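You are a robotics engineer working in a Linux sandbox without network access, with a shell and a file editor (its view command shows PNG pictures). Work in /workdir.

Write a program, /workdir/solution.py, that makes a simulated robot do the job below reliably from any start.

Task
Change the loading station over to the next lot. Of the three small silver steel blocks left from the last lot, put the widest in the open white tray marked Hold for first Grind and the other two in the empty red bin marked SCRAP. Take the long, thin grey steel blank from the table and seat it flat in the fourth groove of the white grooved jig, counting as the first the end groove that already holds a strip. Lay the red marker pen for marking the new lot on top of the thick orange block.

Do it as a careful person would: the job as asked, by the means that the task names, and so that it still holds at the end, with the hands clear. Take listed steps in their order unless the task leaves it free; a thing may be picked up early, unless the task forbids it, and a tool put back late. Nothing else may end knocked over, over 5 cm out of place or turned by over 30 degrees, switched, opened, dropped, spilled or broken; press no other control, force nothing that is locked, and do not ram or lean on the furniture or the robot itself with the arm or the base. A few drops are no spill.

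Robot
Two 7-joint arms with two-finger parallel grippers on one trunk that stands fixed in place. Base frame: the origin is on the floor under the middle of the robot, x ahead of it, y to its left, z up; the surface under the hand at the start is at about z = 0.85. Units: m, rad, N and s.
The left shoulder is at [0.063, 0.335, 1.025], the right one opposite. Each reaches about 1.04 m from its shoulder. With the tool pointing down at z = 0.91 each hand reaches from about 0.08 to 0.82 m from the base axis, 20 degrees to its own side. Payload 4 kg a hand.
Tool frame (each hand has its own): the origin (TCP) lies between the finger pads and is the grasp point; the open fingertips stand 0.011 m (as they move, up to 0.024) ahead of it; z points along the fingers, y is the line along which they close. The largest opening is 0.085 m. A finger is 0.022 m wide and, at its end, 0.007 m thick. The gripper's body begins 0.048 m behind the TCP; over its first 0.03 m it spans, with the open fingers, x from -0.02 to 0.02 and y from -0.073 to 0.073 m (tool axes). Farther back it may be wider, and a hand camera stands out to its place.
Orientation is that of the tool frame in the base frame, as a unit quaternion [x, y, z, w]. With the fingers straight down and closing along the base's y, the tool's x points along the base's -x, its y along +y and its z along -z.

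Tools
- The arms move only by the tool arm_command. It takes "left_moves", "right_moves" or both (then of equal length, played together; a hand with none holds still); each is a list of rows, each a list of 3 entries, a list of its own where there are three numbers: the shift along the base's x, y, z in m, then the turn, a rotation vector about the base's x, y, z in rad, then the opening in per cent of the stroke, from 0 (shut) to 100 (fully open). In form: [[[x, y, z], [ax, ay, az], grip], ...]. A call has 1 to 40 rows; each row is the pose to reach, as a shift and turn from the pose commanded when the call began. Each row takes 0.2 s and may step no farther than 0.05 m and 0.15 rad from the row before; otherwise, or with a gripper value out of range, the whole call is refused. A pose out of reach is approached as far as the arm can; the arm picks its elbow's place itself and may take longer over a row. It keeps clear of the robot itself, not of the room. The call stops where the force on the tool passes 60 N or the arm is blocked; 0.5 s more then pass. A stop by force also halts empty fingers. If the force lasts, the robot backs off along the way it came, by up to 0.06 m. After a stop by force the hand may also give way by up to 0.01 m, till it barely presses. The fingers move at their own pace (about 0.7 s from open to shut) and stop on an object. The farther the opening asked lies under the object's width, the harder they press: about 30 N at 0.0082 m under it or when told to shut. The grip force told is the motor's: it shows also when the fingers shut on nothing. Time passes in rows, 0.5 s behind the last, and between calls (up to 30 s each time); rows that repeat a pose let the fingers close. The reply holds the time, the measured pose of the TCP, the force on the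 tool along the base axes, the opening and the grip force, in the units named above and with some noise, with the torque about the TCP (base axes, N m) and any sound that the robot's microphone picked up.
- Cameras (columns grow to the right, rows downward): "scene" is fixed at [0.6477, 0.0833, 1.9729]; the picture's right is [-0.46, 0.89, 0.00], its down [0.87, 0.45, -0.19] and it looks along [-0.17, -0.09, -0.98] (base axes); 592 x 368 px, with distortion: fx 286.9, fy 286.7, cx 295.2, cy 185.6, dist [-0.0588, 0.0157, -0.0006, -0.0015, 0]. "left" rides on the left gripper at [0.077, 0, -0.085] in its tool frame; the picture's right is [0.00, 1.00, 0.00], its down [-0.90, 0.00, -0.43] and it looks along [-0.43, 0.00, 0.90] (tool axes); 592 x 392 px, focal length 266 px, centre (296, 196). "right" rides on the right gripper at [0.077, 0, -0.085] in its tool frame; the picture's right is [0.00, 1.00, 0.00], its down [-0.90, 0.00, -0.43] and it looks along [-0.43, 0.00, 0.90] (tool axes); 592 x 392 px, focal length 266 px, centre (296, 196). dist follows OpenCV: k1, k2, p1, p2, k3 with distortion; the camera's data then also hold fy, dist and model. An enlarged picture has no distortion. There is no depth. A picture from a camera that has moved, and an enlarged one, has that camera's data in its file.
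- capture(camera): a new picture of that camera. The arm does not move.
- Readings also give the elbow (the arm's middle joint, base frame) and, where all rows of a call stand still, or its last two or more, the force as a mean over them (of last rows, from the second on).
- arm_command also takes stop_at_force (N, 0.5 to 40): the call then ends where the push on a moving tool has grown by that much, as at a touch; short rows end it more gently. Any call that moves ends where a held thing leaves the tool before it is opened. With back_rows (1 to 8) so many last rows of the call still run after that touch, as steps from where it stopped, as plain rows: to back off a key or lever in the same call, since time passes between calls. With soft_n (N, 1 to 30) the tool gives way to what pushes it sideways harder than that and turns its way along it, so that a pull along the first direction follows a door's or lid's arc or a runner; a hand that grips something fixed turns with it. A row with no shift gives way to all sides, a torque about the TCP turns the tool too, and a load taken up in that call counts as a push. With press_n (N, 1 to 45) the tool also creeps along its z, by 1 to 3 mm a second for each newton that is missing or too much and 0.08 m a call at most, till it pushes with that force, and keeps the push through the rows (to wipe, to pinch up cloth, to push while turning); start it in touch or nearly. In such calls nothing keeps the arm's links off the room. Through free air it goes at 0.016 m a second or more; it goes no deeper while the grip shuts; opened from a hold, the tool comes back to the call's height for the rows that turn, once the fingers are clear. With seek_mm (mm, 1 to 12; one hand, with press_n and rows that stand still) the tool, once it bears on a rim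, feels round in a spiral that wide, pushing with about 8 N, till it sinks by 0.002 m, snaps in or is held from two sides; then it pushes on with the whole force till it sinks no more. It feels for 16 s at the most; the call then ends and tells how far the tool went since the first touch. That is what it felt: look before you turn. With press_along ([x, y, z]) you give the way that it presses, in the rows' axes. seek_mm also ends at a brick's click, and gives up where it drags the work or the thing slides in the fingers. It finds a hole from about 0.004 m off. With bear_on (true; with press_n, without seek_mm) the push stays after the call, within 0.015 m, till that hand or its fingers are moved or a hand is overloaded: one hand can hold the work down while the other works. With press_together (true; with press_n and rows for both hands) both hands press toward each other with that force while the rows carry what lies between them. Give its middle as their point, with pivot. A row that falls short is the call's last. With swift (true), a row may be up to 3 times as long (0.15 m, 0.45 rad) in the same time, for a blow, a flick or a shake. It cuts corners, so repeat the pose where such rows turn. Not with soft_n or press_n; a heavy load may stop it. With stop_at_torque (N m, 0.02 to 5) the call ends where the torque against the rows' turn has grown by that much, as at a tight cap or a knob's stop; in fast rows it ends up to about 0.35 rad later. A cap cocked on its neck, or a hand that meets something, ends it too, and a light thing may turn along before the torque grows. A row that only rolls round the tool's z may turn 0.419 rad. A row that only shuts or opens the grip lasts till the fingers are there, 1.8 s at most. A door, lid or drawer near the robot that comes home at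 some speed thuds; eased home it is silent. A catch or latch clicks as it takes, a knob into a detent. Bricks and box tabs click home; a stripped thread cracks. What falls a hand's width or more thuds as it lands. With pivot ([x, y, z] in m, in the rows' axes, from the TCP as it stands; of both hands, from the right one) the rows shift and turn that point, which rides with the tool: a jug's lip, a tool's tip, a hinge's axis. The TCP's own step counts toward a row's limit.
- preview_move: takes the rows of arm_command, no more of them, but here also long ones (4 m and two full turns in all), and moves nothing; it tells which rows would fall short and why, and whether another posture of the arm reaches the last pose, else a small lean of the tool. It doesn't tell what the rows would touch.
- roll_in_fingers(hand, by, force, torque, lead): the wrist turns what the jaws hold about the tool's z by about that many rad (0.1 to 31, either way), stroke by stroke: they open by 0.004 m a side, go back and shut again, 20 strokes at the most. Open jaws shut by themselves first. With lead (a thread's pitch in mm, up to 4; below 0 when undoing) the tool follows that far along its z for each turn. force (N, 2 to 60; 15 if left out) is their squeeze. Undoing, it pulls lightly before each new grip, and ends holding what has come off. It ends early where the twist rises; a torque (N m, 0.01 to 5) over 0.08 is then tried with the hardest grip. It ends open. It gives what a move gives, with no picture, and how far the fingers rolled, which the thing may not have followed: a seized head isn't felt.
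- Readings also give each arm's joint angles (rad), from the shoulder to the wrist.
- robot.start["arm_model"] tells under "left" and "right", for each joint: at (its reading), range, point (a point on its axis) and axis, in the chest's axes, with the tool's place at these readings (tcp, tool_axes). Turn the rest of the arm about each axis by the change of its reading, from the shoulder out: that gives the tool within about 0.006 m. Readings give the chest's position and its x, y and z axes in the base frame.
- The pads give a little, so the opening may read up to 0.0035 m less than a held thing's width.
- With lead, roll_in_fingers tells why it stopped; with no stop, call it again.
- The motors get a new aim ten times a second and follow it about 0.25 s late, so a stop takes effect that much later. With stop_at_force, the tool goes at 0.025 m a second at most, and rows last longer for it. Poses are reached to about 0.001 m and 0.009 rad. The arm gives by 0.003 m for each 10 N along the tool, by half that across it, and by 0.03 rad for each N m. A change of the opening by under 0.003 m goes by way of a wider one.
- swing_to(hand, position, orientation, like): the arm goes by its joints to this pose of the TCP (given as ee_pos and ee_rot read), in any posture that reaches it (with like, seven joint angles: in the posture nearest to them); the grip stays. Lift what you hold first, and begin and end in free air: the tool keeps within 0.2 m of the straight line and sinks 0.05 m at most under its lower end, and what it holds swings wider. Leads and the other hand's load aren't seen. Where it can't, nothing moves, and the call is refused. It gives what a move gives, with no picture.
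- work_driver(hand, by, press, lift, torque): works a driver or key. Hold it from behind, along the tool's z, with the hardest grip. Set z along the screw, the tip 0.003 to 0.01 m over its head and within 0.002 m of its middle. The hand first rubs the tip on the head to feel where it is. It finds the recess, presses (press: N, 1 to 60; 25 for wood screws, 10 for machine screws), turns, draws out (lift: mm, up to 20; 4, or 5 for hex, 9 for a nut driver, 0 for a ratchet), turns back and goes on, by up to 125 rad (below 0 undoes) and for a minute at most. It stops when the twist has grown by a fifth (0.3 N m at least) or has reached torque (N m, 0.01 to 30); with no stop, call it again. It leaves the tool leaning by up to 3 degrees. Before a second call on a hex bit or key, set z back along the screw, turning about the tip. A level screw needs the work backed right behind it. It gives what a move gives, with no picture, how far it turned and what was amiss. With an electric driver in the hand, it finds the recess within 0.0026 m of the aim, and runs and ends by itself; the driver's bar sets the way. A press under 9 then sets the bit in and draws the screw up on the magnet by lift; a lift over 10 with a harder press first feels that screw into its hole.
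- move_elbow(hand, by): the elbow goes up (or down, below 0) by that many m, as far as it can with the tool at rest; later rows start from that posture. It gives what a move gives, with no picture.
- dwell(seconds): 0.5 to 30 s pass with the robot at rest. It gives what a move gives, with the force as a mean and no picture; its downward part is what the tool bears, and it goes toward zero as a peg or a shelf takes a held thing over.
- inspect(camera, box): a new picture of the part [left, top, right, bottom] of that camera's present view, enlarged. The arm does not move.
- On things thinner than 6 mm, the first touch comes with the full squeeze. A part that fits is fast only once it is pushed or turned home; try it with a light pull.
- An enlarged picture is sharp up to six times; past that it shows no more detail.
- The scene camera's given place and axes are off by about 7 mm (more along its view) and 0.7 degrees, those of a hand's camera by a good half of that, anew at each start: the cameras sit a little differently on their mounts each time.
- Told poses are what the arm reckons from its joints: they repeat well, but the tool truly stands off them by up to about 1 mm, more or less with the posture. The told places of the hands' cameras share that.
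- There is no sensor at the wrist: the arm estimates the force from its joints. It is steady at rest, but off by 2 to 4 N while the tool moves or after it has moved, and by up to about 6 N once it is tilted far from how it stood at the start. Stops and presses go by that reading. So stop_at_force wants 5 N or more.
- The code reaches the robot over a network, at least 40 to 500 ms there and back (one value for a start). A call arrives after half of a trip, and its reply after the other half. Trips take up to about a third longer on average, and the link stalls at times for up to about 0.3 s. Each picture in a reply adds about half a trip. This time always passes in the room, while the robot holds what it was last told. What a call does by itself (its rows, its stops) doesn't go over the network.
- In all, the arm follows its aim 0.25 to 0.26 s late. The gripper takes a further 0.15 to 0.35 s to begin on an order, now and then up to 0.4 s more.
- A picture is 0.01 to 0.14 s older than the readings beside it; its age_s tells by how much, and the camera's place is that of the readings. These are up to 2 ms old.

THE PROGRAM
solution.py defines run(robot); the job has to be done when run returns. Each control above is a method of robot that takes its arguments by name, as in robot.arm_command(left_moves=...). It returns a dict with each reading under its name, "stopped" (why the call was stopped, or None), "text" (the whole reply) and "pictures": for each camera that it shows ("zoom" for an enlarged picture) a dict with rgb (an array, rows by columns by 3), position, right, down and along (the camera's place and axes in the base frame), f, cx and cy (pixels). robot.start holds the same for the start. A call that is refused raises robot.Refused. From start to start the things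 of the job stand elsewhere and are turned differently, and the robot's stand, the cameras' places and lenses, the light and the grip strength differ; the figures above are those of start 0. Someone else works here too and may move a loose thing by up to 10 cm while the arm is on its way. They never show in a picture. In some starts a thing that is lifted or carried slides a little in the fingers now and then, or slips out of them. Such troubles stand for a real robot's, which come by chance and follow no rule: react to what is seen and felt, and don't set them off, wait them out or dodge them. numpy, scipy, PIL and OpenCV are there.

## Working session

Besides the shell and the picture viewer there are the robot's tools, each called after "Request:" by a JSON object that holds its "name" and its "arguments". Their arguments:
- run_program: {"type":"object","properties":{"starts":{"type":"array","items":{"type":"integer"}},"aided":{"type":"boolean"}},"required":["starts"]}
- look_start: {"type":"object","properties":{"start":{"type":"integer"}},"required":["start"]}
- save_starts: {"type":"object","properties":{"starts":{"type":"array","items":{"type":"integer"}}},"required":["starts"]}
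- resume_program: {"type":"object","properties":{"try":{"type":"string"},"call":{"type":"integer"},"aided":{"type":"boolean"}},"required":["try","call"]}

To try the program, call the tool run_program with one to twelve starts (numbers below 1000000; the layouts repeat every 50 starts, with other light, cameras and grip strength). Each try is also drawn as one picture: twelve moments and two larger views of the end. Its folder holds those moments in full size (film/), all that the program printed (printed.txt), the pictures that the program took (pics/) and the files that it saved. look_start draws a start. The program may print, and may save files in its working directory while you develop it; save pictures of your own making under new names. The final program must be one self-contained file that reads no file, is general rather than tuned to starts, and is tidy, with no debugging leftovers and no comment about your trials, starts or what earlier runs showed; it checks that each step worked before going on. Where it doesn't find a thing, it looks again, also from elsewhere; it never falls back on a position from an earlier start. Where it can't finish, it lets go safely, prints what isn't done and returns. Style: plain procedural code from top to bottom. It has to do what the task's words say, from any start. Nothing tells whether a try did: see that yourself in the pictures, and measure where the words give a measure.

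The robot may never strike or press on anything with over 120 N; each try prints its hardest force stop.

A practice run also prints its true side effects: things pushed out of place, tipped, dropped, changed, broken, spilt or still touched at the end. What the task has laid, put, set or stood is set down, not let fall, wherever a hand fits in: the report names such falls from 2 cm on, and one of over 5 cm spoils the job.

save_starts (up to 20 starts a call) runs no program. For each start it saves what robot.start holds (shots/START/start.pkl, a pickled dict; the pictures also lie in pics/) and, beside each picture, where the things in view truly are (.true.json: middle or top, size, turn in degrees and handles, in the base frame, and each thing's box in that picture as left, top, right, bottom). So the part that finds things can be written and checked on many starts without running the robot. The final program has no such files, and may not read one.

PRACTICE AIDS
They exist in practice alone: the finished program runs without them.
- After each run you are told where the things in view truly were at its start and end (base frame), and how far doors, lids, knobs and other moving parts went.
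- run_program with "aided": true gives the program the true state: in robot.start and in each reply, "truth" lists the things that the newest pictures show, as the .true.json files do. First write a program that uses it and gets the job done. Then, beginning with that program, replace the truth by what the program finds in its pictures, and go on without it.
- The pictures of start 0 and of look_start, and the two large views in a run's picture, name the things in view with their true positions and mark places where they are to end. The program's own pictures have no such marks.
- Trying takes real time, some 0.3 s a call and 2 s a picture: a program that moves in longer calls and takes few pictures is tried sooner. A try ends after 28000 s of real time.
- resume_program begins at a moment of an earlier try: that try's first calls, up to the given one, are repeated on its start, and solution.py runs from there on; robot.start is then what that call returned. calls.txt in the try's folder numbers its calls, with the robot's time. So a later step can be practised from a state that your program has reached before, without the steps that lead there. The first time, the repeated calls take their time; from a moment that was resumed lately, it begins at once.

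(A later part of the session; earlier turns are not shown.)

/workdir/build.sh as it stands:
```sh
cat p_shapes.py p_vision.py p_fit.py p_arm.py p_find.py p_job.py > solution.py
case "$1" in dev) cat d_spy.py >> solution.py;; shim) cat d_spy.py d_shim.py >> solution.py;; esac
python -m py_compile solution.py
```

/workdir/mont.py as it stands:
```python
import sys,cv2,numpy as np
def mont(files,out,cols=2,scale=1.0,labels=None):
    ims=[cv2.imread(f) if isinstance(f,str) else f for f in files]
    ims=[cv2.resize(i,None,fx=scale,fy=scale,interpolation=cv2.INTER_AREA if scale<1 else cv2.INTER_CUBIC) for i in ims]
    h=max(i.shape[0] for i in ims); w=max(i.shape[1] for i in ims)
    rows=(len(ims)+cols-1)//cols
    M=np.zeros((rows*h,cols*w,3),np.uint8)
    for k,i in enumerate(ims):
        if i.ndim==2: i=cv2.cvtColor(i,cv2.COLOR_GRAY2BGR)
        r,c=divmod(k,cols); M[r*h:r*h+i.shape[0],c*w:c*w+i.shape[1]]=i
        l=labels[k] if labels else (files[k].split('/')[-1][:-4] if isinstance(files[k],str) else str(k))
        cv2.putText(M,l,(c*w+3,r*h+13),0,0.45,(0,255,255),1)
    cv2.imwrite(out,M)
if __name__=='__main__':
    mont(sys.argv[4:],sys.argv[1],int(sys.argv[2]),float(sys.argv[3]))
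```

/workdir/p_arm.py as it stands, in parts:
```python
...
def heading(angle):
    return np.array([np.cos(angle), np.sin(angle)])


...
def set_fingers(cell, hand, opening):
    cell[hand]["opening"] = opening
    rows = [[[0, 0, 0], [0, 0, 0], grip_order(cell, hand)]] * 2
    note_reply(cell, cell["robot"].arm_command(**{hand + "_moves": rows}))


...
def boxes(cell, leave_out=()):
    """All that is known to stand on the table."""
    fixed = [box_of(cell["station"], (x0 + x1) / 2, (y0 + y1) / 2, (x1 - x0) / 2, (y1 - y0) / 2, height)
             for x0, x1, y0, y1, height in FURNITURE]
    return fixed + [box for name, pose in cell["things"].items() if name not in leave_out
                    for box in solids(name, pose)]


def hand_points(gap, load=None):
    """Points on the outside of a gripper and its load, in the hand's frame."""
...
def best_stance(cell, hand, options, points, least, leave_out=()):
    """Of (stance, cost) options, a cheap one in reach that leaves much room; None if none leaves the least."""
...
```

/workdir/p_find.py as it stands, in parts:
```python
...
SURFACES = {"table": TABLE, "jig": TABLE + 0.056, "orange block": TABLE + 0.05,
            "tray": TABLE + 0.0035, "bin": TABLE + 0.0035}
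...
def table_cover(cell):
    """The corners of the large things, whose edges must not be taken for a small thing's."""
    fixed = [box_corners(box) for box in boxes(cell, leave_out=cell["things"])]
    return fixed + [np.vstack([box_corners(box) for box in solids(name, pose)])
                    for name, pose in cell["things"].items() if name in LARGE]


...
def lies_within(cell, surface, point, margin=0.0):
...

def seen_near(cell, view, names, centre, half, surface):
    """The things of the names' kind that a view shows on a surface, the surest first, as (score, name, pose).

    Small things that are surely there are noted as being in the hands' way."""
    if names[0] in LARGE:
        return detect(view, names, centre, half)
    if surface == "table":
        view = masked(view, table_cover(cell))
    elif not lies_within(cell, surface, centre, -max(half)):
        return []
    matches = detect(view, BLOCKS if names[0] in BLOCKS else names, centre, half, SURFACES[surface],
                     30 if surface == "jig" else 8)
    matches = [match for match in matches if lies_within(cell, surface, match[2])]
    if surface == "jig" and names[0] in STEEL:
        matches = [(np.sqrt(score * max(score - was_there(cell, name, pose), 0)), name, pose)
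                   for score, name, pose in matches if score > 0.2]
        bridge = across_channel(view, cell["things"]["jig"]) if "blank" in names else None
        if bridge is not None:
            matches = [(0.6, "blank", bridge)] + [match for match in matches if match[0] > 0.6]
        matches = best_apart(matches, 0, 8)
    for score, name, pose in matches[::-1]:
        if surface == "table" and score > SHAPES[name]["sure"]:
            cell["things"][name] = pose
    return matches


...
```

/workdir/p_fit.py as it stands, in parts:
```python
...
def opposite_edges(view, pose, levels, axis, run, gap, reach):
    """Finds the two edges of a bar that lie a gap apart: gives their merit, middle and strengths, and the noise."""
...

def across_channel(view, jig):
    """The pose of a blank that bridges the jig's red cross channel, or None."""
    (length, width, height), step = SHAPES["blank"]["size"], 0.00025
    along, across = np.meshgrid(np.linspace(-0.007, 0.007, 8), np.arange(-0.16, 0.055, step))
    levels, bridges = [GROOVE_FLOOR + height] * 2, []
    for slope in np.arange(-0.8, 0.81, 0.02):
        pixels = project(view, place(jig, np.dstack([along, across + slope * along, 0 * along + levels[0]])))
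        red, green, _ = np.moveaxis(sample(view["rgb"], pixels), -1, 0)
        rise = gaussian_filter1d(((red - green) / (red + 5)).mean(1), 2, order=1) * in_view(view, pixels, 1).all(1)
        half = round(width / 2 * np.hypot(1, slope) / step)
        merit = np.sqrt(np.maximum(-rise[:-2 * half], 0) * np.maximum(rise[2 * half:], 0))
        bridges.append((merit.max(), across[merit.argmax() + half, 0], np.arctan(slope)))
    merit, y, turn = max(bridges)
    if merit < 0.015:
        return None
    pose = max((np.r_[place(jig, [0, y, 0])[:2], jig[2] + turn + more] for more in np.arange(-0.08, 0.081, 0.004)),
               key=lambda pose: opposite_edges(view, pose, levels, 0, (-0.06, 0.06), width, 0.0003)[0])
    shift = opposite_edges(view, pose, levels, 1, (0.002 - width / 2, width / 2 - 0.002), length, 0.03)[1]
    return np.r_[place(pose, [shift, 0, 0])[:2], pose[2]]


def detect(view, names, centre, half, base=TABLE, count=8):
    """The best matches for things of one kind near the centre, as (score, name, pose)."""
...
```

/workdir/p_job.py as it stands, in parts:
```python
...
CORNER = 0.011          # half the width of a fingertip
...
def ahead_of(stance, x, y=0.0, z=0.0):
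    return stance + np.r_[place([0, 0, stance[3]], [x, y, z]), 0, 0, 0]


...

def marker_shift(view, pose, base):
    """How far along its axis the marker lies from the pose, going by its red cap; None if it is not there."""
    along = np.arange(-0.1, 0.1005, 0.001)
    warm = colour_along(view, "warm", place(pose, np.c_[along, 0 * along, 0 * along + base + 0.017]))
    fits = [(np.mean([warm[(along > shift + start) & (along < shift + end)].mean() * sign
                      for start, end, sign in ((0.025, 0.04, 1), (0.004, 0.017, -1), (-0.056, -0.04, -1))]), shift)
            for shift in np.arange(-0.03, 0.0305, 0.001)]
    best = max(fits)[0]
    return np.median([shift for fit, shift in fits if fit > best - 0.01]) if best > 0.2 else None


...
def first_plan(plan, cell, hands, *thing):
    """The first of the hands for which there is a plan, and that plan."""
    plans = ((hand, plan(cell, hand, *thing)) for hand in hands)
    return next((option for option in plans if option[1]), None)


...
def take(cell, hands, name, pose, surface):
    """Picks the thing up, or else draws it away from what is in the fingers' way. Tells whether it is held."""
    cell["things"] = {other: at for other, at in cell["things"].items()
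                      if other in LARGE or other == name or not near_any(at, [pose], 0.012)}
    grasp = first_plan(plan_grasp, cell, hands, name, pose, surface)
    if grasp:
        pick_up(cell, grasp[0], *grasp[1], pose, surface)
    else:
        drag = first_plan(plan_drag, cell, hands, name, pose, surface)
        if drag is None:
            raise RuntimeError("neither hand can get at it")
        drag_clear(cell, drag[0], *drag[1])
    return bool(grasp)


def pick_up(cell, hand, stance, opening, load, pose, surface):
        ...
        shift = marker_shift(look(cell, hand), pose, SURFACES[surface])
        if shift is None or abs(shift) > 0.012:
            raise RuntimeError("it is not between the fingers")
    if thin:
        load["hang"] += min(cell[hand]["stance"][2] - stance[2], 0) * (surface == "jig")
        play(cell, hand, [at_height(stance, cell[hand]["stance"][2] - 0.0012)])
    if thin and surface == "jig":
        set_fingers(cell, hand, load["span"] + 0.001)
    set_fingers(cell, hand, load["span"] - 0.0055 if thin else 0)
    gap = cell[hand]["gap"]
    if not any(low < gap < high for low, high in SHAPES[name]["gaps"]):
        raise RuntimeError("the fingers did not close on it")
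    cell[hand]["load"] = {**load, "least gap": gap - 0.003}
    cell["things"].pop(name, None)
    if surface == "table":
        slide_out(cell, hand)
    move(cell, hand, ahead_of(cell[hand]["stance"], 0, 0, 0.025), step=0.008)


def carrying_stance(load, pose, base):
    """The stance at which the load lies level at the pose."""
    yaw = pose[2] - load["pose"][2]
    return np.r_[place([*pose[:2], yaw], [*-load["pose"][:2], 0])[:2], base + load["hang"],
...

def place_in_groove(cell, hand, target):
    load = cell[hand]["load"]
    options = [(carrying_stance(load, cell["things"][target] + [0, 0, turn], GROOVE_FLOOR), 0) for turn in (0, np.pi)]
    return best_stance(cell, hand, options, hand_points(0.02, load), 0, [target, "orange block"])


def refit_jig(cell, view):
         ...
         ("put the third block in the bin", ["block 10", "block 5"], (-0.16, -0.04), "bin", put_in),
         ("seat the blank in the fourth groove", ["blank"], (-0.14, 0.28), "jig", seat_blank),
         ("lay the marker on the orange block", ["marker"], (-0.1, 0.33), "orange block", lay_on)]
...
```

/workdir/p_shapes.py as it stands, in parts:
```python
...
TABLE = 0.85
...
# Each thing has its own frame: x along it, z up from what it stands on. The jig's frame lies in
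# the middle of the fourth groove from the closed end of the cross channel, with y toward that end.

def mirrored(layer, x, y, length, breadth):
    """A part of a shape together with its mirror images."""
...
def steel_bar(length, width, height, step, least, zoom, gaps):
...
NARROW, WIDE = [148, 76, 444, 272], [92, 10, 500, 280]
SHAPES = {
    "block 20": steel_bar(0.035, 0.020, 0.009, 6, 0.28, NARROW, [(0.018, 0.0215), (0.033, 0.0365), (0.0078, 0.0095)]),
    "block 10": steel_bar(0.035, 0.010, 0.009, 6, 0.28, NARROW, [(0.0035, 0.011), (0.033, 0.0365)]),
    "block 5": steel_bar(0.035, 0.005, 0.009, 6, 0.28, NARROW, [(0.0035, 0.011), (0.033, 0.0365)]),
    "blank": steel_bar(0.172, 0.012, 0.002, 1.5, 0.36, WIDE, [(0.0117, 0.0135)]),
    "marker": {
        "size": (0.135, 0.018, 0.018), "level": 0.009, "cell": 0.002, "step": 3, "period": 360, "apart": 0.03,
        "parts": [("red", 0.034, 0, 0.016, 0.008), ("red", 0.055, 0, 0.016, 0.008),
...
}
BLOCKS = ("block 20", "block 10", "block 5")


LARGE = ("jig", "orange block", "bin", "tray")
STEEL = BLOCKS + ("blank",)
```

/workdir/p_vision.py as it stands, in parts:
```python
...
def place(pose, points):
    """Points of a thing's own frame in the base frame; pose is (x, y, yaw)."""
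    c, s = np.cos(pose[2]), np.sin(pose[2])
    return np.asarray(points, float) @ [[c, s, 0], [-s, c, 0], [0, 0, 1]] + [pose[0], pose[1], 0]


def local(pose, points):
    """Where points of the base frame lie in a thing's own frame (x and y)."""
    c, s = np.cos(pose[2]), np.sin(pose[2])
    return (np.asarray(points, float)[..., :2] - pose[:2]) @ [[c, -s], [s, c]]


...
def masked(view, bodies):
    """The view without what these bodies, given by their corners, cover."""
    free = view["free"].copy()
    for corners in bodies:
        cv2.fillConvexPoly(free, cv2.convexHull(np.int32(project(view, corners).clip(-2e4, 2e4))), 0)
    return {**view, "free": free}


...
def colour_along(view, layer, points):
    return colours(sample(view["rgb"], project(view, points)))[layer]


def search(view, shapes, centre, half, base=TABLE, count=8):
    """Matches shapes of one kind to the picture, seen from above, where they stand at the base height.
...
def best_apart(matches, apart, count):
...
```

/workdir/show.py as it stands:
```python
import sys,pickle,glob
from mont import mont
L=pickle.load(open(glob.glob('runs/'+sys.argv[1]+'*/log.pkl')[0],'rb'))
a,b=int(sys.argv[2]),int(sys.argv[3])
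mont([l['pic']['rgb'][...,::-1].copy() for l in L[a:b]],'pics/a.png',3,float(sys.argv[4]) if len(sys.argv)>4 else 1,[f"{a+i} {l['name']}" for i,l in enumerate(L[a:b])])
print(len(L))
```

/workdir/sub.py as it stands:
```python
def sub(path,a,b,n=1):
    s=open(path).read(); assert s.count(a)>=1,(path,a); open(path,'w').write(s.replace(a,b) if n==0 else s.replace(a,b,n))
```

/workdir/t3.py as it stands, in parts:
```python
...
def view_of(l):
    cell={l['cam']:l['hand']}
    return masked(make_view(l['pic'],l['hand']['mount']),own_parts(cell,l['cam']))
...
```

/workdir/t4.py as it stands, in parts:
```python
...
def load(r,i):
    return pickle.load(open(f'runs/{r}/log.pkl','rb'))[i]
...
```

```bash
cd /workdir && grep -n "PIC\|TROUBLE" runs/031_start19/say.txt | sed -n 20,45p; sed -n '/^#9[0-9] /,/^#104 /p' runs/031_start19/say.txt | cut -c1-220 | head -40; python show.py 031_start19 25 34 1; cat runs/031_start19/calls.txt | sed -n 88,106p | cut -c1-150
```

```text
94:#70 PIC 22 right bring:bin
103:#77 PIC 23 right put_in:bin
109:#80 PIC 24 left find:['blank']
114:#83 PIC 25 right look_closely:['blank']
124:   TROUBLE RuntimeError('it slipped out of the fingers')
128:#94 PIC 26 right look_closely:['jig']
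131:#96 PIC 27 right find:['blank']
139:#98 PIC 28 right look_closely:['blank']
142:#100 PIC 29 right find:['blank']
150:#102 PIC 30 right find:['blank']
158:#104 PIC 31 right find:['blank']
167:#107 PIC 32 left find:['blank']
175:#109 PIC 33 left find:['blank']
183:#111 PIC 34 left look_closely:['blank']
186:#113 PIC 35 left look_closely:['blank']
189:#115 PIC 36 left look_closely:['blank']
193:#118 PIC 37 right find:['blank']
202:#121 PIC 38 left find:['blank']
210:#123 PIC 39 left look_closely:['blank']
213:#125 PIC 40 left look_closely:['blank']
217:#128 PIC 41 right find:['blank']
225:#130 PIC 42 right look_closely:['blank']
228:#132 PIC 43 right look_closely:['blank']
231:#134 PIC 44 right find:['blank']
239:#136 PIC 45 right find:['blank']
247:#138 PIC 46 right look_closely:['blank']
#90 217.2 r move/pick_up/take 4r g8 [0.2756, 0.0541, 0.9002] F [0.1, 1.3, 0.6] gap 0.0122 19.1 j [1.5, 0.6, 0.5, 1.5, -0.1, 1.2, -2.3] 
#91 220.1 r move/travel/bring 14r g8 [0.4036, -0.1078, 0.9586] F [-1.1, 2.2, 0.7] gap 0.0057 0.0 j [1.0, 0.3, 0.4, 1.9, 0.1, 0.9, -1.3] ['stopped in row 11 (right hand): the held thing left the tool; the comm']
   TROUBLE RuntimeError('it slipped out of the fingers')
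#92 221.1 r move/back_off/back_off 2r g8 [0.4037, -0.1074, 0.9788] F [-0.7, 0.7, -0.4] gap 0.0057 0.1 j [1.0, 0.3, 0.4, 1.8, 0.2, 1.0, -1.3] 
#93 223.1 r move/travel/go_over 6r g100 [0.4561, -0.2351, 1.04] F [-0.4, 0.9, 0.2] gap 0.0851 0.0 j [0.3, 0.2, 0.1, 1.6, -0.0, 1.3, -0.2] 
   MOVED blank [ 0.276  0.049 -1.309] [ 0.356 -0.079 -0.157]
#94 PIC 26 right look_closely:['jig']
   seen ['jig'] on table 1.0s: 1.01 jig [0.486, -0.235, -0.006] err 0.4,1.0mm -0.4deg | 0.92 jig [0.486, -0.342, 3.135] err -0.3,-105.5mm -0.4deg | 0.31 jig [0.492, -0.302, 6.204] err 5.8,-65.7mm -4.5deg
#95 230.2 r move/travel/go_over 26r g100 [0.4087, -0.1107, 1.0537] F [0.0, 0.0, 1.0] gap 0.0851 0.1 j [0.2, 0.3, -0.5, 1.5, 0.1, 1.4, 2.4] 
#96 PIC 27 right find:['blank']
   seen ['marker'] on table 0.9s: 0.59 marker [0.433, 0.13, 4.593] err -16.6,0.3mm -0.9deg | 0.41 marker [0.451, 0.022, 5.155] err -122.6,-29.1mm 31.4deg | 0.33 marker [0.403, -0.088, 4.569] err -236.7,7.6mm -2.2deg
   seen ['blank'] on table 4.0s: 0.32 blank [0.419, 0.101, 1.286] err 34.1,188.0mm 82.7deg | 0.16 blank [0.381, -0.172, 1.562] err 38.7,-87.7mm -81.5deg | 0.15 blank [0.361, -0.076, 3.037] err 4.9,4.0mm 3.0deg
   seen ['blank'] on jig 5.9s: 0.00 blank [0.482, -0.13, -0.006] err 132.9,-30.8mm 8.7deg | 0.00 blank [0.482, -0.163, -0.003] err 137.9,-63.6mm 8.8deg | 0.00 blank [0.482, -0.198, -0.003] err 143.1,-98.2mm 8.8deg
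   seen ['blank'] on orange block 4.3s: 
   seen ['blank'] on tray 0.0s: 
   seen ['blank'] on bin 4.4s: 
#97 252.3 r move/travel/go_over 16r g100 [0.4193, 0.1017, 0.9752] F [0.1, 0.5, 0.5] gap 0.0851 0.0 j [0.8, 0.7, -0.1, 1.2, 0.0, 1.3, 0.4] 
#98 PIC 28 right look_closely:['blank']
   seen ['blank'] on table 1.9s: 0.18 blank [0.415, 0.101, 1.21] err 30.3,186.9mm 78.3deg | 0.14 blank [0.429, 0.08, 1.486] err 47.4,168.0mm -85.8deg | 0.13 blank [0.431, 0.107, 1.452] err 45.0,195.5mm -87.8deg
#99 258.2 r move/travel/go_over 16r g100 [0.3668, -0.094, 1.0545] F [0.5, 2.5, 1.0] gap 0.0851 0.0 j [0.3, 0.2, -0.5, 1.6, 0.1, 1.3, 2.4] 
#100 PIC 29 right find:['blank']
   seen ['marker'] on table 0.9s: 0.93 marker [0.436, 0.151, 1.454] err 4.2,-0.1mm -0.7deg | 0.37 marker [0.448, 0.02, 5.037] err -124.8,-26.2mm 24.6deg | 0.32 marker [0.471, -0.003, 3.555] err -145.8,-51.6mm -60.3deg
   seen ['blank'] on table 3.9s: 0.28 blank [0.336, -0.062, 3.031] err -22.6,13.7mm 2.7deg | 0.26 blank [0.323, -0.06, 3.031] err -35.7,13.1mm 2.7deg | 0.19 blank [0.42, 0.099, 1.236] err 35.0,185.5mm 79.8deg
   seen ['blank'] on jig 5.2s: 0.00 blank [0.485, -0.13, 3.133] err 134.9,-30.5mm 8.5deg | 0.00 blank [0.481, -0.163, -0.006] err 137.0,-63.8mm 8.7deg | 0.00 blank [0.391, -0.187, 1.591] err 51.1,-100.9mm -79.8deg
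   seen ['blank'] on orange block 4.3s: 
   seen ['blank'] on tray 0.0s: 
   seen ['blank'] on bin 4.9s: 
#101 277.2 r move/travel/go_over 6r g100 [0.5463, -0.1361, 1.0536] F [-0.2, 1.3, 0.7] gap 0.0851 0.0 j [0.2, 0.6, -0.4, 1.1, 0.2, 1.5, 2.6] 
#102 PIC 30 right find:['blank']
   seen ['marker'] on table 0.9s: 0.50 marker [0.624, -0.104, 1.579] err -230.2,-214.2mm 6.5deg | 0.41 marker [0.671, -0.117, -0.04] err -237.9,-261.9mm -86.3deg | 0.31 marker [0.453, 0.049, 2.164] err -95.6,-28.0mm 40.0
   seen ['blank'] on table 3.7s: 0.20 blank [0.643, -0.066, 1.574] err 281.2,58.0mm -80.8deg | 0.18 blank [0.521, 0.013, -0.006] err 148.2,116.6mm 8.7deg | 0.18 blank [0.541, 0.013, -0.009] err 168.1,119.6mm 8.5deg
   seen ['blank'] on jig 5.6s: 0.12 blank [0.559, -0.377, 3.142] err 247.4,-262.3mm 9.0deg | 0.00 blank [0.577, -0.19, 1.568] err 235.8,-75.5mm -81.2deg | 0.00 blank [0.576, -0.314, 1.562] err 254.4,-198.1mm -81.5deg
   seen ['blank'] on orange block 4.0s: 
   seen ['blank'] on tray 4.1s: 
   seen ['blank'] on bin 4.0s: 
#103 299.4 r move/travel/go_over 8r g100 [0.3654, -0.3339, 1.0543] F [0.4, 1.5, 0.7] gap 0.0851 0.1 j [-0.3, 0.0, -0.3, 1.8, 0.0, 1.3, 2.9] 
#104 PIC 31 right find:['blank']
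59
88 213.1 s arm_command
89 215.6 s arm_command
90 217.2 s arm_command
91 220.1 s arm_command
92 221.1 s arm_command
93 223.1 s arm_command
94 223.2 s capture
95 230.2 s arm_command
96 230.3 s capture
97 252.3 s arm_command
98 252.5 s inspect
99 258.2 s arm_command
100 258.4 s capture
101 277.2 s arm_command
102 277.3 s capture
103 299.4 s arm_command
104 299.5 s capture
105 320.2 s arm_command
106 324.6 s arm_command
```

View /workdir/pics/a.png

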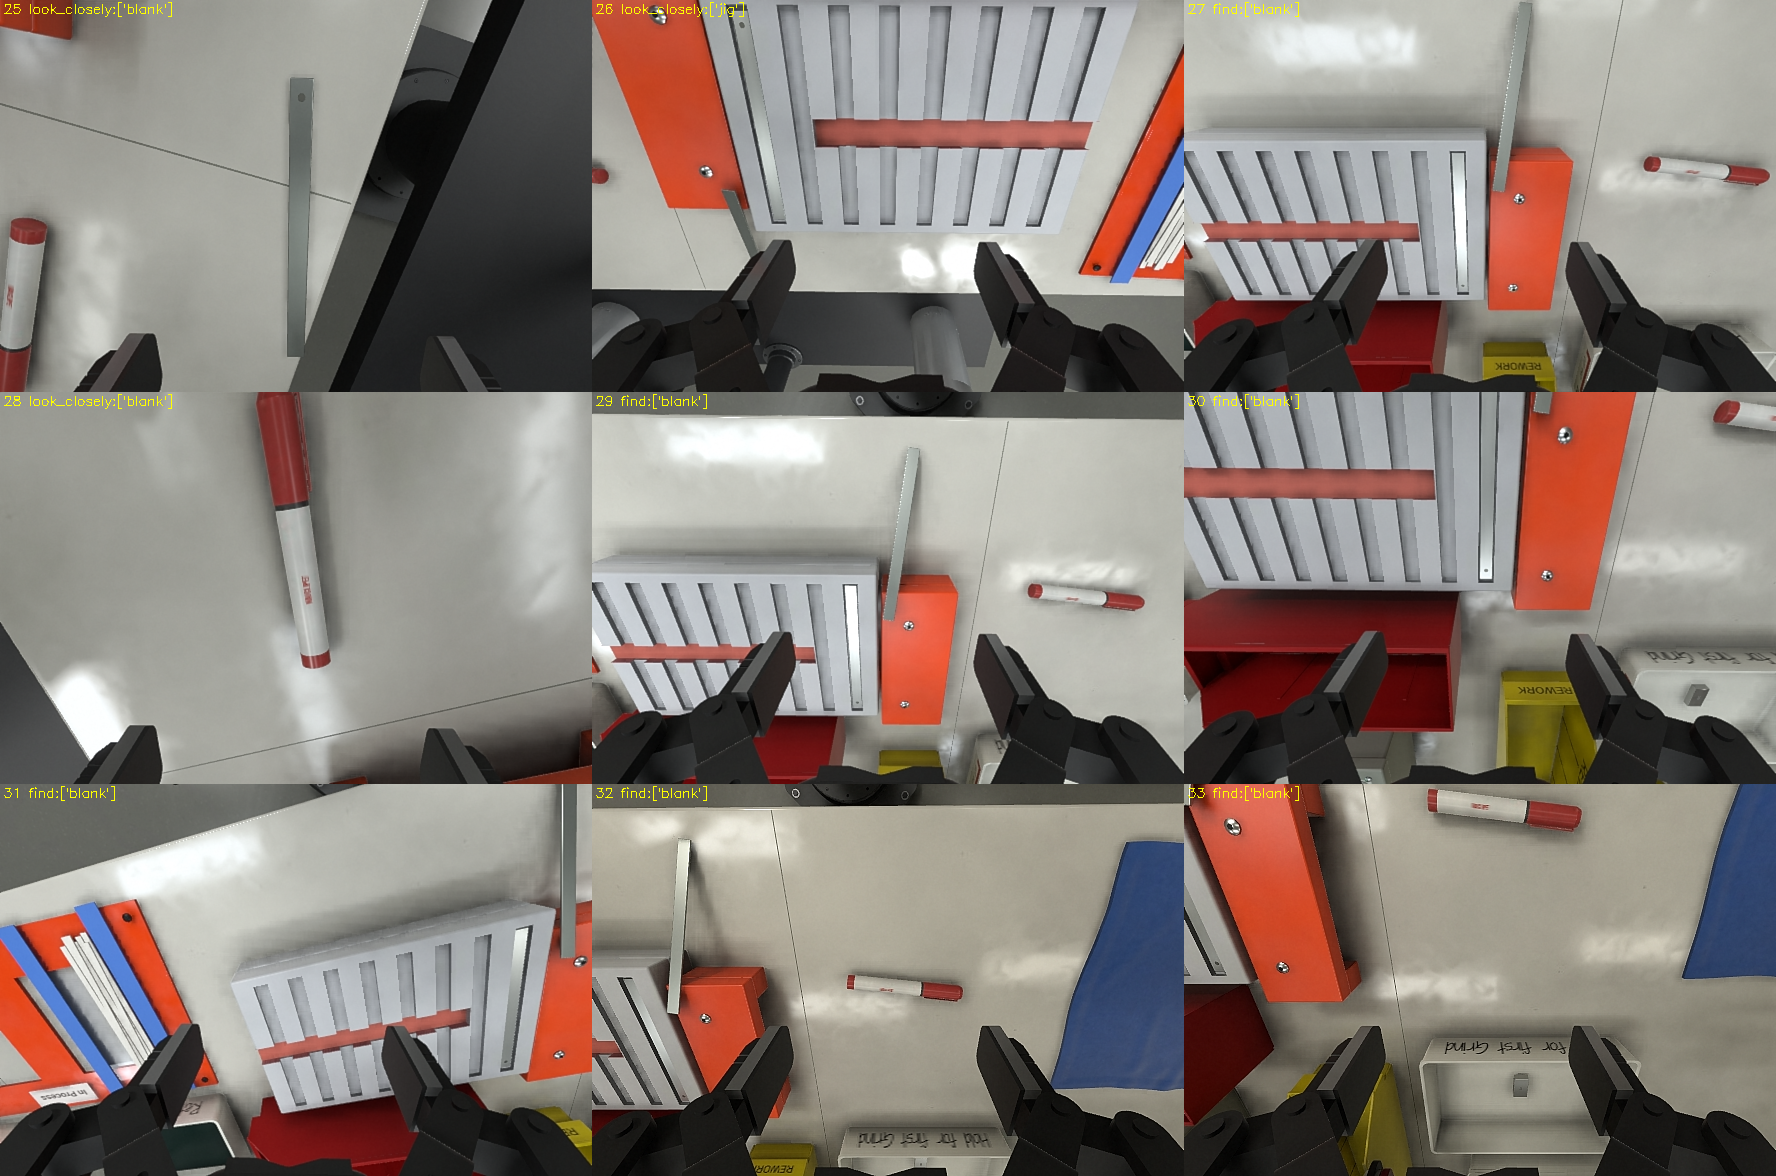

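```bash
cd /workdir && cp p_*.py old/v5/ 2>/dev/null; python - <<'E'
from sub import sub
sub('p_shapes.py','''    "marker": {
''','''    "foot": {**steel_bar(0.07, 0.012, 0.002, 3, 0, None, []), "period": 360,
             "parts": [("side", x, y, 0.022, 0) for x in (0.013, 0.037) for y in (-0.006, 0.006)]
             + [("no side", -0.011, y, 0.004, 0) for y in (-0.006, 0.006)]
             + [("end", 0, 0, 0, 0.009), ("plain", 0.025, 0, 0.05, 0.009)]},
    "marker": {
''')
sub('p_shapes.py','''BLOCKS = ("block 20", "block 10", "block 5")


LARGE = ("jig", "orange block", "bin", "tray")
STEEL = BLOCKS + ("blank",)
''','''BLOCKS = ("block 20", "block 10", "block 5")
STEEL = BLOCKS + ("blank", "foot")
LARGE = ("jig", "orange block", "bin", "tray")


''')
sub('p_fit.py','''def across_channel(''','''def fit_leaning(view, foot):
    """Follows a blank up from its lower end. Gives (score, name, pose), with the slope as the pose's fourth value."""
    length, width, height = SHAPES["blank"]["size"]
    camera = view["position"] - [*foot[:2], TABLE]

    def follow(slope, turn, reach):
        yaw = foot[2] + turn + np.arcsin(np.clip(local(foot, view["position"])[1] / camera[2] * np.tan(slope), -1, 1))
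        axes = Rotation.from_euler("ZY", [yaw, -slope]).as_matrix()
        level = {**view, "position": camera @ axes, "axes": axes.T @ view["axes"]}
        return opposite_edges(level, np.zeros(3), (height, 0), 0, (0.003, length - 0.012), width, reach), level, yaw

    slope, turn = 0.3, 0.0
    for slopes, turns in ((0.2, 0.008), (0.04, 0.003), (0.02, 0.001)):
        turn = max(turn + turns * np.arange(-8, 9), key=lambda turn: follow(slope, turn, 0.003)[0][0])
        slope = max(np.clip(slope + slopes * np.arange(-4, 5), 0, 0.8), key=lambda slope: follow(slope, turn, 0.003)[0][0])
    (_, shift, sides, noise), level, yaw = follow(slope, turn, 0.003)
    middle = np.linspace([0.003, shift, height], [length - 0.012, shift, height], 30)
    score = colour_along(level, "plain", middle).mean() * sides[0] / (sides[0] + 3 * noise + 0.03 * sides[1])
    return score, "blank", np.r_[place([*foot[:2], yaw], [length / 2, shift, 0])[:2], yaw, slope]


def across_channel(''')
E
./build.sh && cat > t9.py <<'E'
from t4 import *
import time
np.set_printoptions(linewidth=250,suppress=True,precision=3)
def lean_test(l):
    v=view_of(l); cell={'things':l['things'],'station':l['station']}
    centre=l['hand']['stance'][:2]; t=time.time()
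    feet=search(masked(v,table_cover(cell)),['foot'],centre,(0.2,0.25),TABLE,6); t1=time.time()-t
    T=l['true']['blank']; out=[]
    for s,_,f in feet:
        sc,_,p=fit_leaning(v,f); out.append((sc*np.sqrt(s),s,p))
    out.sort(key=lambda o:-o[0])
    return out,t1,time.time()-t
if __name__=='__main__':
    L=pickle.load(open(f'runs/{sys.argv[1]}/log.pkl','rb'))
    for i in range(int(sys.argv[2]),int(sys.argv[3])):
        l=L[i]; out,t1,t2=lean_test(l)
        print(i,l['name'],l['true']['blank'],f'{t1:.1f} {t2:.1f}s')
        for o in out[:3]: print('    %.2f %.2f'%o[:2],o[2])
E
python t9.py 031_start19 24 41
```

```text
24 find:['blank'] [ 0.276  0.049 -1.309  0.85   0.852  0.   ] 2.4 3.3s
    0.76 0.92 [0.278 0.046 4.983 0.   ]
    0.72 0.77 [0.275 0.06  1.84  0.   ]
    0.70 0.79 [0.278 0.048 1.843 0.02 ]
25 look_closely:['blank'] [ 0.276  0.049 -1.309  0.85   0.852  0.   ] 1.2 2.4s
    0.90 0.99 [0.276 0.05  1.822 0.04 ]
    0.85 0.91 [0.277 0.049 4.963 0.12 ]
    0.49 0.76 [ 0.303 -0.061  4.943  0.8  ]
26 look_closely:['jig'] [  0.356  -0.079  -0.157   0.85    0.912 159.   ] 2.2 2.9s
    0.39 0.61 [ 0.397 -0.118 -0.748  0.8  ]
    0.21 0.46 [ 0.337 -0.292  0.51   0.78 ]
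    0.21 0.51 [ 0.391 -0.126  4.833  0.8  ]
27 find:['blank'] [  0.356  -0.079  -0.157   0.85    0.912 159.   ] 2.3 3.1s
    0.65 0.86 [ 0.361 -0.08   6.13   0.36 ]
    0.42 0.70 [ 0.404 -0.086  6.115  0.46 ]
    0.38 0.71 [ 0.416 -0.085  6.142  0.28 ]
28 look_closely:['blank'] [  0.356  -0.079  -0.157   0.85    0.912 159.   ] 1.1 2.4s
    0.29 0.75 [0.424 0.046 4.59  0.8  ]
    0.25 0.90 [0.437 0.16  1.461 0.58 ]
    0.24 0.73 [0.43  0.079 4.681 0.8  ]
29 find:['blank'] [  0.356  -0.079  -0.157   0.85    0.912 159.   ] 2.3 3.1s
    0.65 0.93 [ 0.361 -0.079  6.135  0.28 ]
    0.30 0.74 [ 0.256 -0.067  3.041  0.7  ]
    0.24 0.73 [ 0.439 -0.094  6.084  0.74 ]
30 find:['blank'] [  0.356  -0.079  -0.157   0.85    0.912 159.   ] 1.3 2.2s
    0.58 0.55 [ 0.545 -0.    -0.141  0.26 ]
    0.57 0.54 [ 0.469 -0.01   3.39   0.46 ]
    0.49 0.75 [0.438 0.171 1.559 0.   ]
31 find:['blank'] [  0.356  -0.079  -0.157   0.85    0.912 159.   ] 2.6 3.5s
    0.24 0.41 [ 0.285 -0.22   1.069  0.8  ]
    0.21 0.41 [ 0.283 -0.236  1.032  0.8  ]
    0.18 0.44 [ 0.368 -0.191  4.547  0.46 ]
32 find:['blank'] [  0.356  -0.079  -0.157   0.85    0.912 159.   ] 2.4 3.2s
    0.69 0.93 [ 0.366 -0.082  6.127  0.34 ]
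    0.59 0.67 [ 0.351 -0.084  6.041  0.22 ]
    0.57 0.67 [ 0.323 -0.05   2.358  0.52 ]
33 find:['blank'] [  0.356  -0.079  -0.157   0.85    0.912 159.   ] 2.0 2.9s
    0.29 0.70 [0.448 0.166 1.516 0.8  ]
    0.24 0.65 [0.434 0.045 4.685 0.76 ]
    0.23 0.65 [0.443 0.131 4.757 0.76 ]
34 look_closely:['blank'] [  0.356  -0.079  -0.157   0.85    0.912 159.   ] 1.1 2.7s
    0.40 0.37 [0.545 0.017 3.012 0.14 ]
    0.31 0.41 [0.532 0.016 3.049 0.   ]
    0.22 0.41 [0.559 0.015 3.066 0.02 ]
35 look_closely:['blank'] [  0.356  -0.079  -0.157   0.85    0.912 159.   ] 1.2 2.7s
    0.18 0.34 [0.681 0.056 4.792 0.78 ]
    0.17 0.39 [0.681 0.164 4.757 0.8  ]
    0.16 0.33 [0.681 0.099 4.781 0.7  ]
36 look_closely:['blank'] [  0.356  -0.079  -0.157   0.85    0.912 159.   ] 1.2 2.7s
    0.20 0.31 [0.697 0.093 4.978 0.7  ]
    0.18 0.31 [0.69  0.115 5.159 0.74 ]
    0.16 0.32 [0.677 0.236 1.594 0.8  ]
37 find:['blank'] [  0.356  -0.079  -0.157   0.85    0.912 159.   ] 1.6 2.5s
    0.20 0.43 [ 0.671 -0.087  0.793  0.02 ]
    0.16 0.46 [ 0.562 -0.449  2.347  0.8  ]
    0.12 0.49 [ 0.657 -0.502  6.271  0.42 ]
38 find:['blank'] [  0.356  -0.079  -0.157   0.85    0.912 159.   ] 2.4 3.3s
    0.29 0.46 [0.604 0.374 4.677 0.8  ]
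    0.27 0.44 [0.607 0.356 4.71  0.62 ]
    0.17 0.51 [0.607 0.449 1.631 0.   ]
39 look_closely:['blank'] [  0.356  -0.079  -0.157   0.85    0.912 159.   ] 1.2 2.8s
    0.24 0.34 [0.684 0.232 1.491 0.74 ]
    0.18 0.40 [0.682 0.088 4.8   0.76 ]
    0.17 0.37 [0.683 0.213 1.488 0.76 ]
40 look_closely:['blank'] [  0.356  -0.079  -0.157   0.85    0.912 159.   ] 1.2 2.6s
    0.19 0.33 [0.683 0.226 1.483 0.78 ]
    0.18 0.35 [0.667 0.138 1.65  0.8  ]
    0.16 0.34 [0.681 0.08  4.788 0.78 ]
```

```bash
cd /workdir && python - <<'E'
from sub import sub
import re
s=open('p_shapes.py').read()
a=s.index('    "foot": {'); b=s.index('    "marker": {')
s=s[:a]+'''    "leaning blank": {
        **steel_bar(0.172, 0.012, 0.002, 3, 0.36, WIDE, [(0.008, 0.0135)]), "period": 360, "apart": 0.04,
        "parts": [("side", x, y, 0.022, 0) for x in (-0.073, -0.049) for y in (-0.006, 0.006)]
        + [("no side", -0.097, y, 0.004, 0) for y in (-0.006, 0.006)]
        + [("end", -0.086, 0, 0, 0.009), ("plain", -0.061, 0, 0.05, 0.009)]},
'''+s[b:]
s=s.replace('("blank", "foot")','("blank", "leaning blank")')
s=s.replace('''toward that end.
''','''toward that end.
# A leaning blank is known by its lower end; its frame is the one it would have if it lay flat.
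''')
open('p_shapes.py','w').write(s)
s=open('p_fit.py').read()
a=s.index('def fit_leaning'); b=s.index('def across_channel')
s=s[:a]+'''def fit_leaning(view, pose):
    """Follows a blank up from its lower end. Gives a score, its pose and its slope."""
    length, width, height = SHAPES["blank"]["size"]
    foot = place(pose, [-length / 2, 0, TABLE])
    camera = view["position"] - foot

    def follow(slope, turn):
        yaw = pose[2] + turn + np.arctan(local(pose, view["position"])[1] / camera[2] * np.tan(slope))
        axes = Rotation.from_euler("ZY", [yaw, -slope]).as_matrix()
        level = {**view, "position": camera @ axes, "axes": axes.T @ view["axes"]}
        return *opposite_edges(level, np.zeros(3), (height, 0), 0, (0.003, length - 0.012), width, 0.003), level, yaw

    slope, turn = 0.3, 0.0
    for rise, swing in ((0.1, 0.008), (0.04, 0.003), (0.02, 0.001)):
        turn = max(turn + swing * np.arange(-8, 9), key=lambda turn: follow(slope, turn)[0])
        slope = max(slope + rise * np.arange(-4, 5), key=lambda slope: follow(slope, turn)[0])
    _, shift, sides, noise, level, yaw = follow(slope, turn)
    grey = colour_along(level, "plain", np.linspace([0.003, shift, height], [length - 0.012, shift, height], 30)).mean()
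    pose = np.r_[place([*foot[:2], yaw], [length / 2, shift, 0])[:2], yaw]
    return grey * sides[0] / (sides[0] + 3 * noise + 0.03 * sides[1]), pose, slope


'''+s[b:]
open('p_fit.py','w').write(s)
sub('p_find.py','''def seen_near(''','''def leaning_blanks(cell, view, centre, half):
    """Matches for a blank with one end on the table and the other on a known thing; a pose ends with the slope."""
    matches, along = [], np.arange(0.02, 0.175, 0.002)
    for score, name, pose in search(masked(view, table_cover(cell)), ["leaning blank"], centre, half):
        sharp, pose, slope = fit_leaning(view, pose)
        line = place(pose, np.c_[along - SHAPES[name]["size"][0] / 2, 0 * along, 0 * along])
        prop = max(np.arctan((abs(local(box, line)) - 0.003 < size).all(1) * (top - TABLE) / along).max()
                   for box, *size, top in boxes(cell, STEEL))
        if prop > 0 and abs(slope - prop) < 0.2:
            matches.append((0.75 * sharp * np.sqrt(score), name, np.r_[pose, (slope + prop) / 2]))
    return matches


def seen_near(''')
sub('p_find.py','''    if surface == "table":
        view = masked(view, table_cover(cell))
    elif not lies_within(cell, surface, centre, -max(half)):
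        return []
    matches = detect(view, BLOCKS if names[0] in BLOCKS else names, centre, half, SURFACES[surface],
                     30 if surface == "jig" else 8)
    matches = [match for match in matches if lies_within(cell, surface, match[2])]
''','''    if surface != "table" and not lies_within(cell, surface, centre, -max(half)):
        return []
    matches = detect(masked(view, table_cover(cell) if surface == "table" else []),
                     BLOCKS if names[0] in BLOCKS else names[:1], centre, half, SURFACES[surface],
                     30 if surface == "jig" else 8)
    matches = [match for match in matches if lies_within(cell, surface, match[2])]
    if surface == "table" and "blank" in names and not any(score > SHAPES["blank"]["sure"] for score, _, _ in matches):
        matches = best_apart(matches + leaning_blanks(cell, view, centre, half), 0, 8)
''')
sub('p_find.py','''        if surface == "table" and score > SHAPES[name]["sure"]:
''','''        if surface == "table" and name != "leaning blank" and score > SHAPES[name]["sure"]:
''')
sub('p_job.py','''def marker_shift(''','''def plan_lift(cell, hand, name, pose, surface):
    """The same for a leaning blank, which the fingers take between its lower end and its prop."""
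    (length, width, _), slope = SHAPES[name]["size"], pose[3]
    foot = place(pose, [-length / 2, 0, SURFACES[surface]])
    options = [(ahead_of(np.r_[foot, pose[2], tilt * heading(pose[2])], along * np.cos(slope), 0,
                         max(along * np.sin(slope) - 0.008, 0.001 + CORNER * abs(np.sin(tilt)))) + [0, 0, 0, turn, 0, 0],
                0.04 * abs(tilt - slope / 2) - 0.2 * along)
               for along in (0.065, 0.05, 0.035, 0.02) for turn in (0, np.pi) for tilt in (0, slope / 2, slope)]
    for play, least in ((0.02, 0.006), (0.01, 0.002)):
        stance = best_stance(cell, hand, options, hand_points(width + play), least)
        if stance is not None:
            uphill = np.sign(np.cos(stance[3] - pose[2]))
            lean = stance[4:] @ heading(stance[3]) - uphill * slope
            middle = uphill * (length / 2 - np.linalg.norm(stance[:3] - foot))
            return stance, width + play, {"name": name, "span": width, "extent": length, "lean": lean,
                                          "hang": CORNER * abs(np.sin(lean)), "pose": np.array([middle, 0, 0])}
    return None


def marker_shift(''')
sub('p_job.py','''    grasp = first_plan(plan_grasp, cell, hands, name, pose, surface)
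    if grasp:
        pick_up(cell, grasp[0], *grasp[1], pose, surface)
    else:
        drag = first_plan(plan_drag, cell, hands, name, pose, surface)
        if drag is None:
''','''    leaning = name == "leaning blank"
    grasp = first_plan(plan_lift if leaning else plan_grasp, cell, hands, name, pose, surface)
    if grasp:
        pick_up(cell, grasp[0], *grasp[1], pose, surface)
    else:
        drag = None if leaning else first_plan(plan_drag, cell, hands, name, pose, surface)
        if drag is None:
''')
sub('p_job.py','''def place_in_groove(cell, hand, target):
    load = cell[hand]["load"]
''','''def place_in_groove(cell, hand, target):
    """A stance that sets the blank into the fourth groove; None unless it was pinched up at its middle."""
    load = cell[hand]["load"]
    if load["name"] != "blank":
        return None
''')
sub('p_job.py','["blank"], (-0.14','["blank", "leaning blank"], (-0.14')
sub('p_job.py','''    set_fingers(cell, hand, load["span"] - 0.0055 if thin else 0)''','''    set_fingers(cell, hand, load["span"] - 0.0055 if "blank" in name else 0)''')
E
./build.sh && cat > t9.py <<'E'
from t4 import *
import time
np.set_printoptions(linewidth=250,suppress=True,precision=3)
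def lean_test(l):
    v=view_of(l); cell={'things':dict(l['things']),'station':l['station']}
    centre=l['hand']['stance'][:2]; t=time.time()
    return sorted(leaning_blanks(cell,v,centre,(0.2,0.25)),key=lambda m:-m[0]),time.time()-t
if __name__=='__main__':
    L=pickle.load(open(f'runs/{sys.argv[1]}/log.pkl','rb'))
    for i in range(int(sys.argv[2]),min(len(L),int(sys.argv[3]))):
        l=L[i]; out,t1=lean_test(l)
        print(i,l['name'],l['true']['blank'],f'{t1:.1f}s',' | '.join('%.2f %s'%(o[0],o[2]) for o in out[:3]))
E
python t9.py 031_start19 24 54
```

```text
24 find:['blank'] [ 0.276  0.049 -1.309  0.85   0.852  0.   ] 4.3s 0.24 [0.396 0.098 4.142 0.706]
25 look_closely:['blank'] [ 0.276  0.049 -1.309  0.85   0.852  0.   ] 3.2s 0.01 [0.404 0.106 4.179 0.746]
26 look_closely:['jig'] [  0.356  -0.079  -0.157   0.85    0.912 159.   ] 4.4s 0.33 [ 0.414 -0.093 -0.404  0.579] | 0.14 [ 0.339 -0.256  0.065  0.311] | 0.12 [ 0.429 -0.069  0.009  0.682]
27 find:['blank'] [  0.356  -0.079  -0.157   0.85    0.912 159.   ] 4.7s 0.49 [ 0.362 -0.08   6.13   0.361] | 0.27 [0.414 0.067 4.351 0.736] | 0.23 [ 0.435 -0.092  6.078  0.706]
28 look_closely:['blank'] [  0.356  -0.079  -0.157   0.85    0.912 159.   ] 3.2s 0.22 [0.424 0.046 4.589 0.776] | 0.19 [0.437 0.16  1.461 0.656]
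29 find:['blank'] [  0.356  -0.079  -0.157   0.85    0.912 159.   ] 4.4s 0.48 [ 0.362 -0.08   6.132  0.341] | 0.20 [ 0.435 -0.095  6.06   0.806] | 0.03 [0.416 0.15  4.34  0.636]
30 find:['blank'] [  0.356  -0.079  -0.157   0.85    0.912 159.   ] 4.6s 0.36 [ 0.431 -0.02   3.536  0.611] | 0.35 [ 0.577 -0.018  5.902  0.574]
31 find:['blank'] [  0.356  -0.079  -0.157   0.85    0.912 159.   ] 4.5s 0.10 [ 0.555 -0.498  2.965  0.2  ]
32 find:['blank'] [  0.356  -0.079  -0.157   0.85    0.912 159.   ] 4.5s 0.52 [ 0.366 -0.083  6.111  0.346] | 0.27 [0.388 0.099 4.121 0.766] | 0.17 [0.403 0.168 1.868 0.716]
33 find:['blank'] [  0.356  -0.079  -0.157   0.85    0.912 159.   ] 3.8s 0.17 [0.441 0.131 4.728 0.686] | 0.15 [0.435 0.045 4.697 0.756] | 0.14 [0.451 0.171 1.34  0.816]
34 look_closely:['blank'] [  0.356  -0.079  -0.157   0.85    0.912 159.   ] 3.0s 
35 look_closely:['blank'] [  0.356  -0.079  -0.157   0.85    0.912 159.   ] 2.6s 0.16 [0.682 0.164 4.77  0.368]
36 look_closely:['blank'] [  0.356  -0.079  -0.157   0.85    0.912 159.   ] 1.8s 
37 find:['blank'] [  0.356  -0.079  -0.157   0.85    0.912 159.   ] 3.5s 0.09 [ 0.582 -0.186  4.05   0.688] | 0.08 [ 0.597 -0.131  4.198  0.557]
38 find:['blank'] [  0.356  -0.079  -0.157   0.85    0.912 159.   ] 4.4s 0.09 [0.711 0.304 3.622 0.701]
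39 look_closely:['blank'] [  0.356  -0.079  -0.157   0.85    0.912 159.   ] 2.4s 
40 look_closely:['blank'] [  0.356  -0.079  -0.157   0.85    0.912 159.   ] 2.3s 
41 find:['blank'] [  0.356  -0.079  -0.157   0.85    0.912 159.   ] 4.4s 0.42 [ 0.361 -0.078  6.132  0.309] | 0.26 [ 0.416 -0.089  6.099  0.605] | 0.15 [0.45  0.09  4.82  0.756]
42 look_closely:['blank'] [  0.356  -0.079  -0.157   0.85    0.912 159.   ] 3.1s 0.56 [ 0.361 -0.079  6.13   0.331] | 0.31 [ 0.427 -0.09   6.126  0.594] | 0.12 [ 0.38  -0.175  4.787  0.389]
43 look_closely:['blank'] [  0.356  -0.079  -0.157   0.85    0.912 159.   ] 3.3s 0.60 [ 0.363 -0.08   6.127  0.341] | 0.54 [ 0.442 -0.092  6.134  0.683]
44 find:['blank'] [  0.356  -0.079  -0.157   0.85    0.912 159.   ] 4.7s 0.23 [0.435 0.049 4.624 0.816] | 0.21 [ 0.438 -0.091  6.135  0.714]
45 find:['blank'] [  0.356  -0.079  -0.157   0.85    0.912 159.   ] 4.5s 0.52 [ 0.362 -0.078  6.123  0.381] | 0.27 [ 0.621 -0.037 -0.548  0.838] | 0.27 [0.47  0.104 5.194 0.716]
46 look_closely:['blank'] [  0.356  -0.079  -0.157   0.85    0.912 159.   ] 3.0s 0.29 [0.438 0.158 1.439 0.756]
47 look_closely:['blank'] [  0.356  -0.079  -0.157   0.85    0.912 159.   ] 3.0s 0.19 [0.438 0.16  1.439 0.676]
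48 look_closely:['blank'] [  0.356  -0.079  -0.157   0.85    0.912 159.   ] 2.5s 0.07 [ 0.631 -0.012  0.005  0.841]
49 find:['blank'] [  0.356  -0.079  -0.157   0.85    0.912 159.   ] 4.4s 
50 find:['blank'] [  0.356  -0.079  -0.157   0.85    0.912 159.   ] 4.5s 0.26 [0.434 0.083 4.7   0.816] | 0.20 [0.442 0.169 1.379 0.816] | 0.14 [0.437 0.13  4.62  0.746]
51 find:['blank'] [  0.356  -0.079  -0.157   0.85    0.912 159.   ] 3.9s 0.14 [0.488 0.225 0.774 0.806] | 0.12 [0.458 0.132 4.922 0.656]
52 find:['blank'] [  0.356  -0.079  -0.157   0.85    0.912 159.   ] 2.5s 0.22 [ 0.596 -0.502  4.902  0.787]
53 find:['blank'] [  0.356  -0.079  -0.157   0.85    0.912 159.   ] 4.4s 0.13 [0.506 0.215 0.112 0.706] | 0.10 [0.717 0.3   3.603 0.784] | 0.10 [ 0.77   0.319 -0.228  0.488]
```

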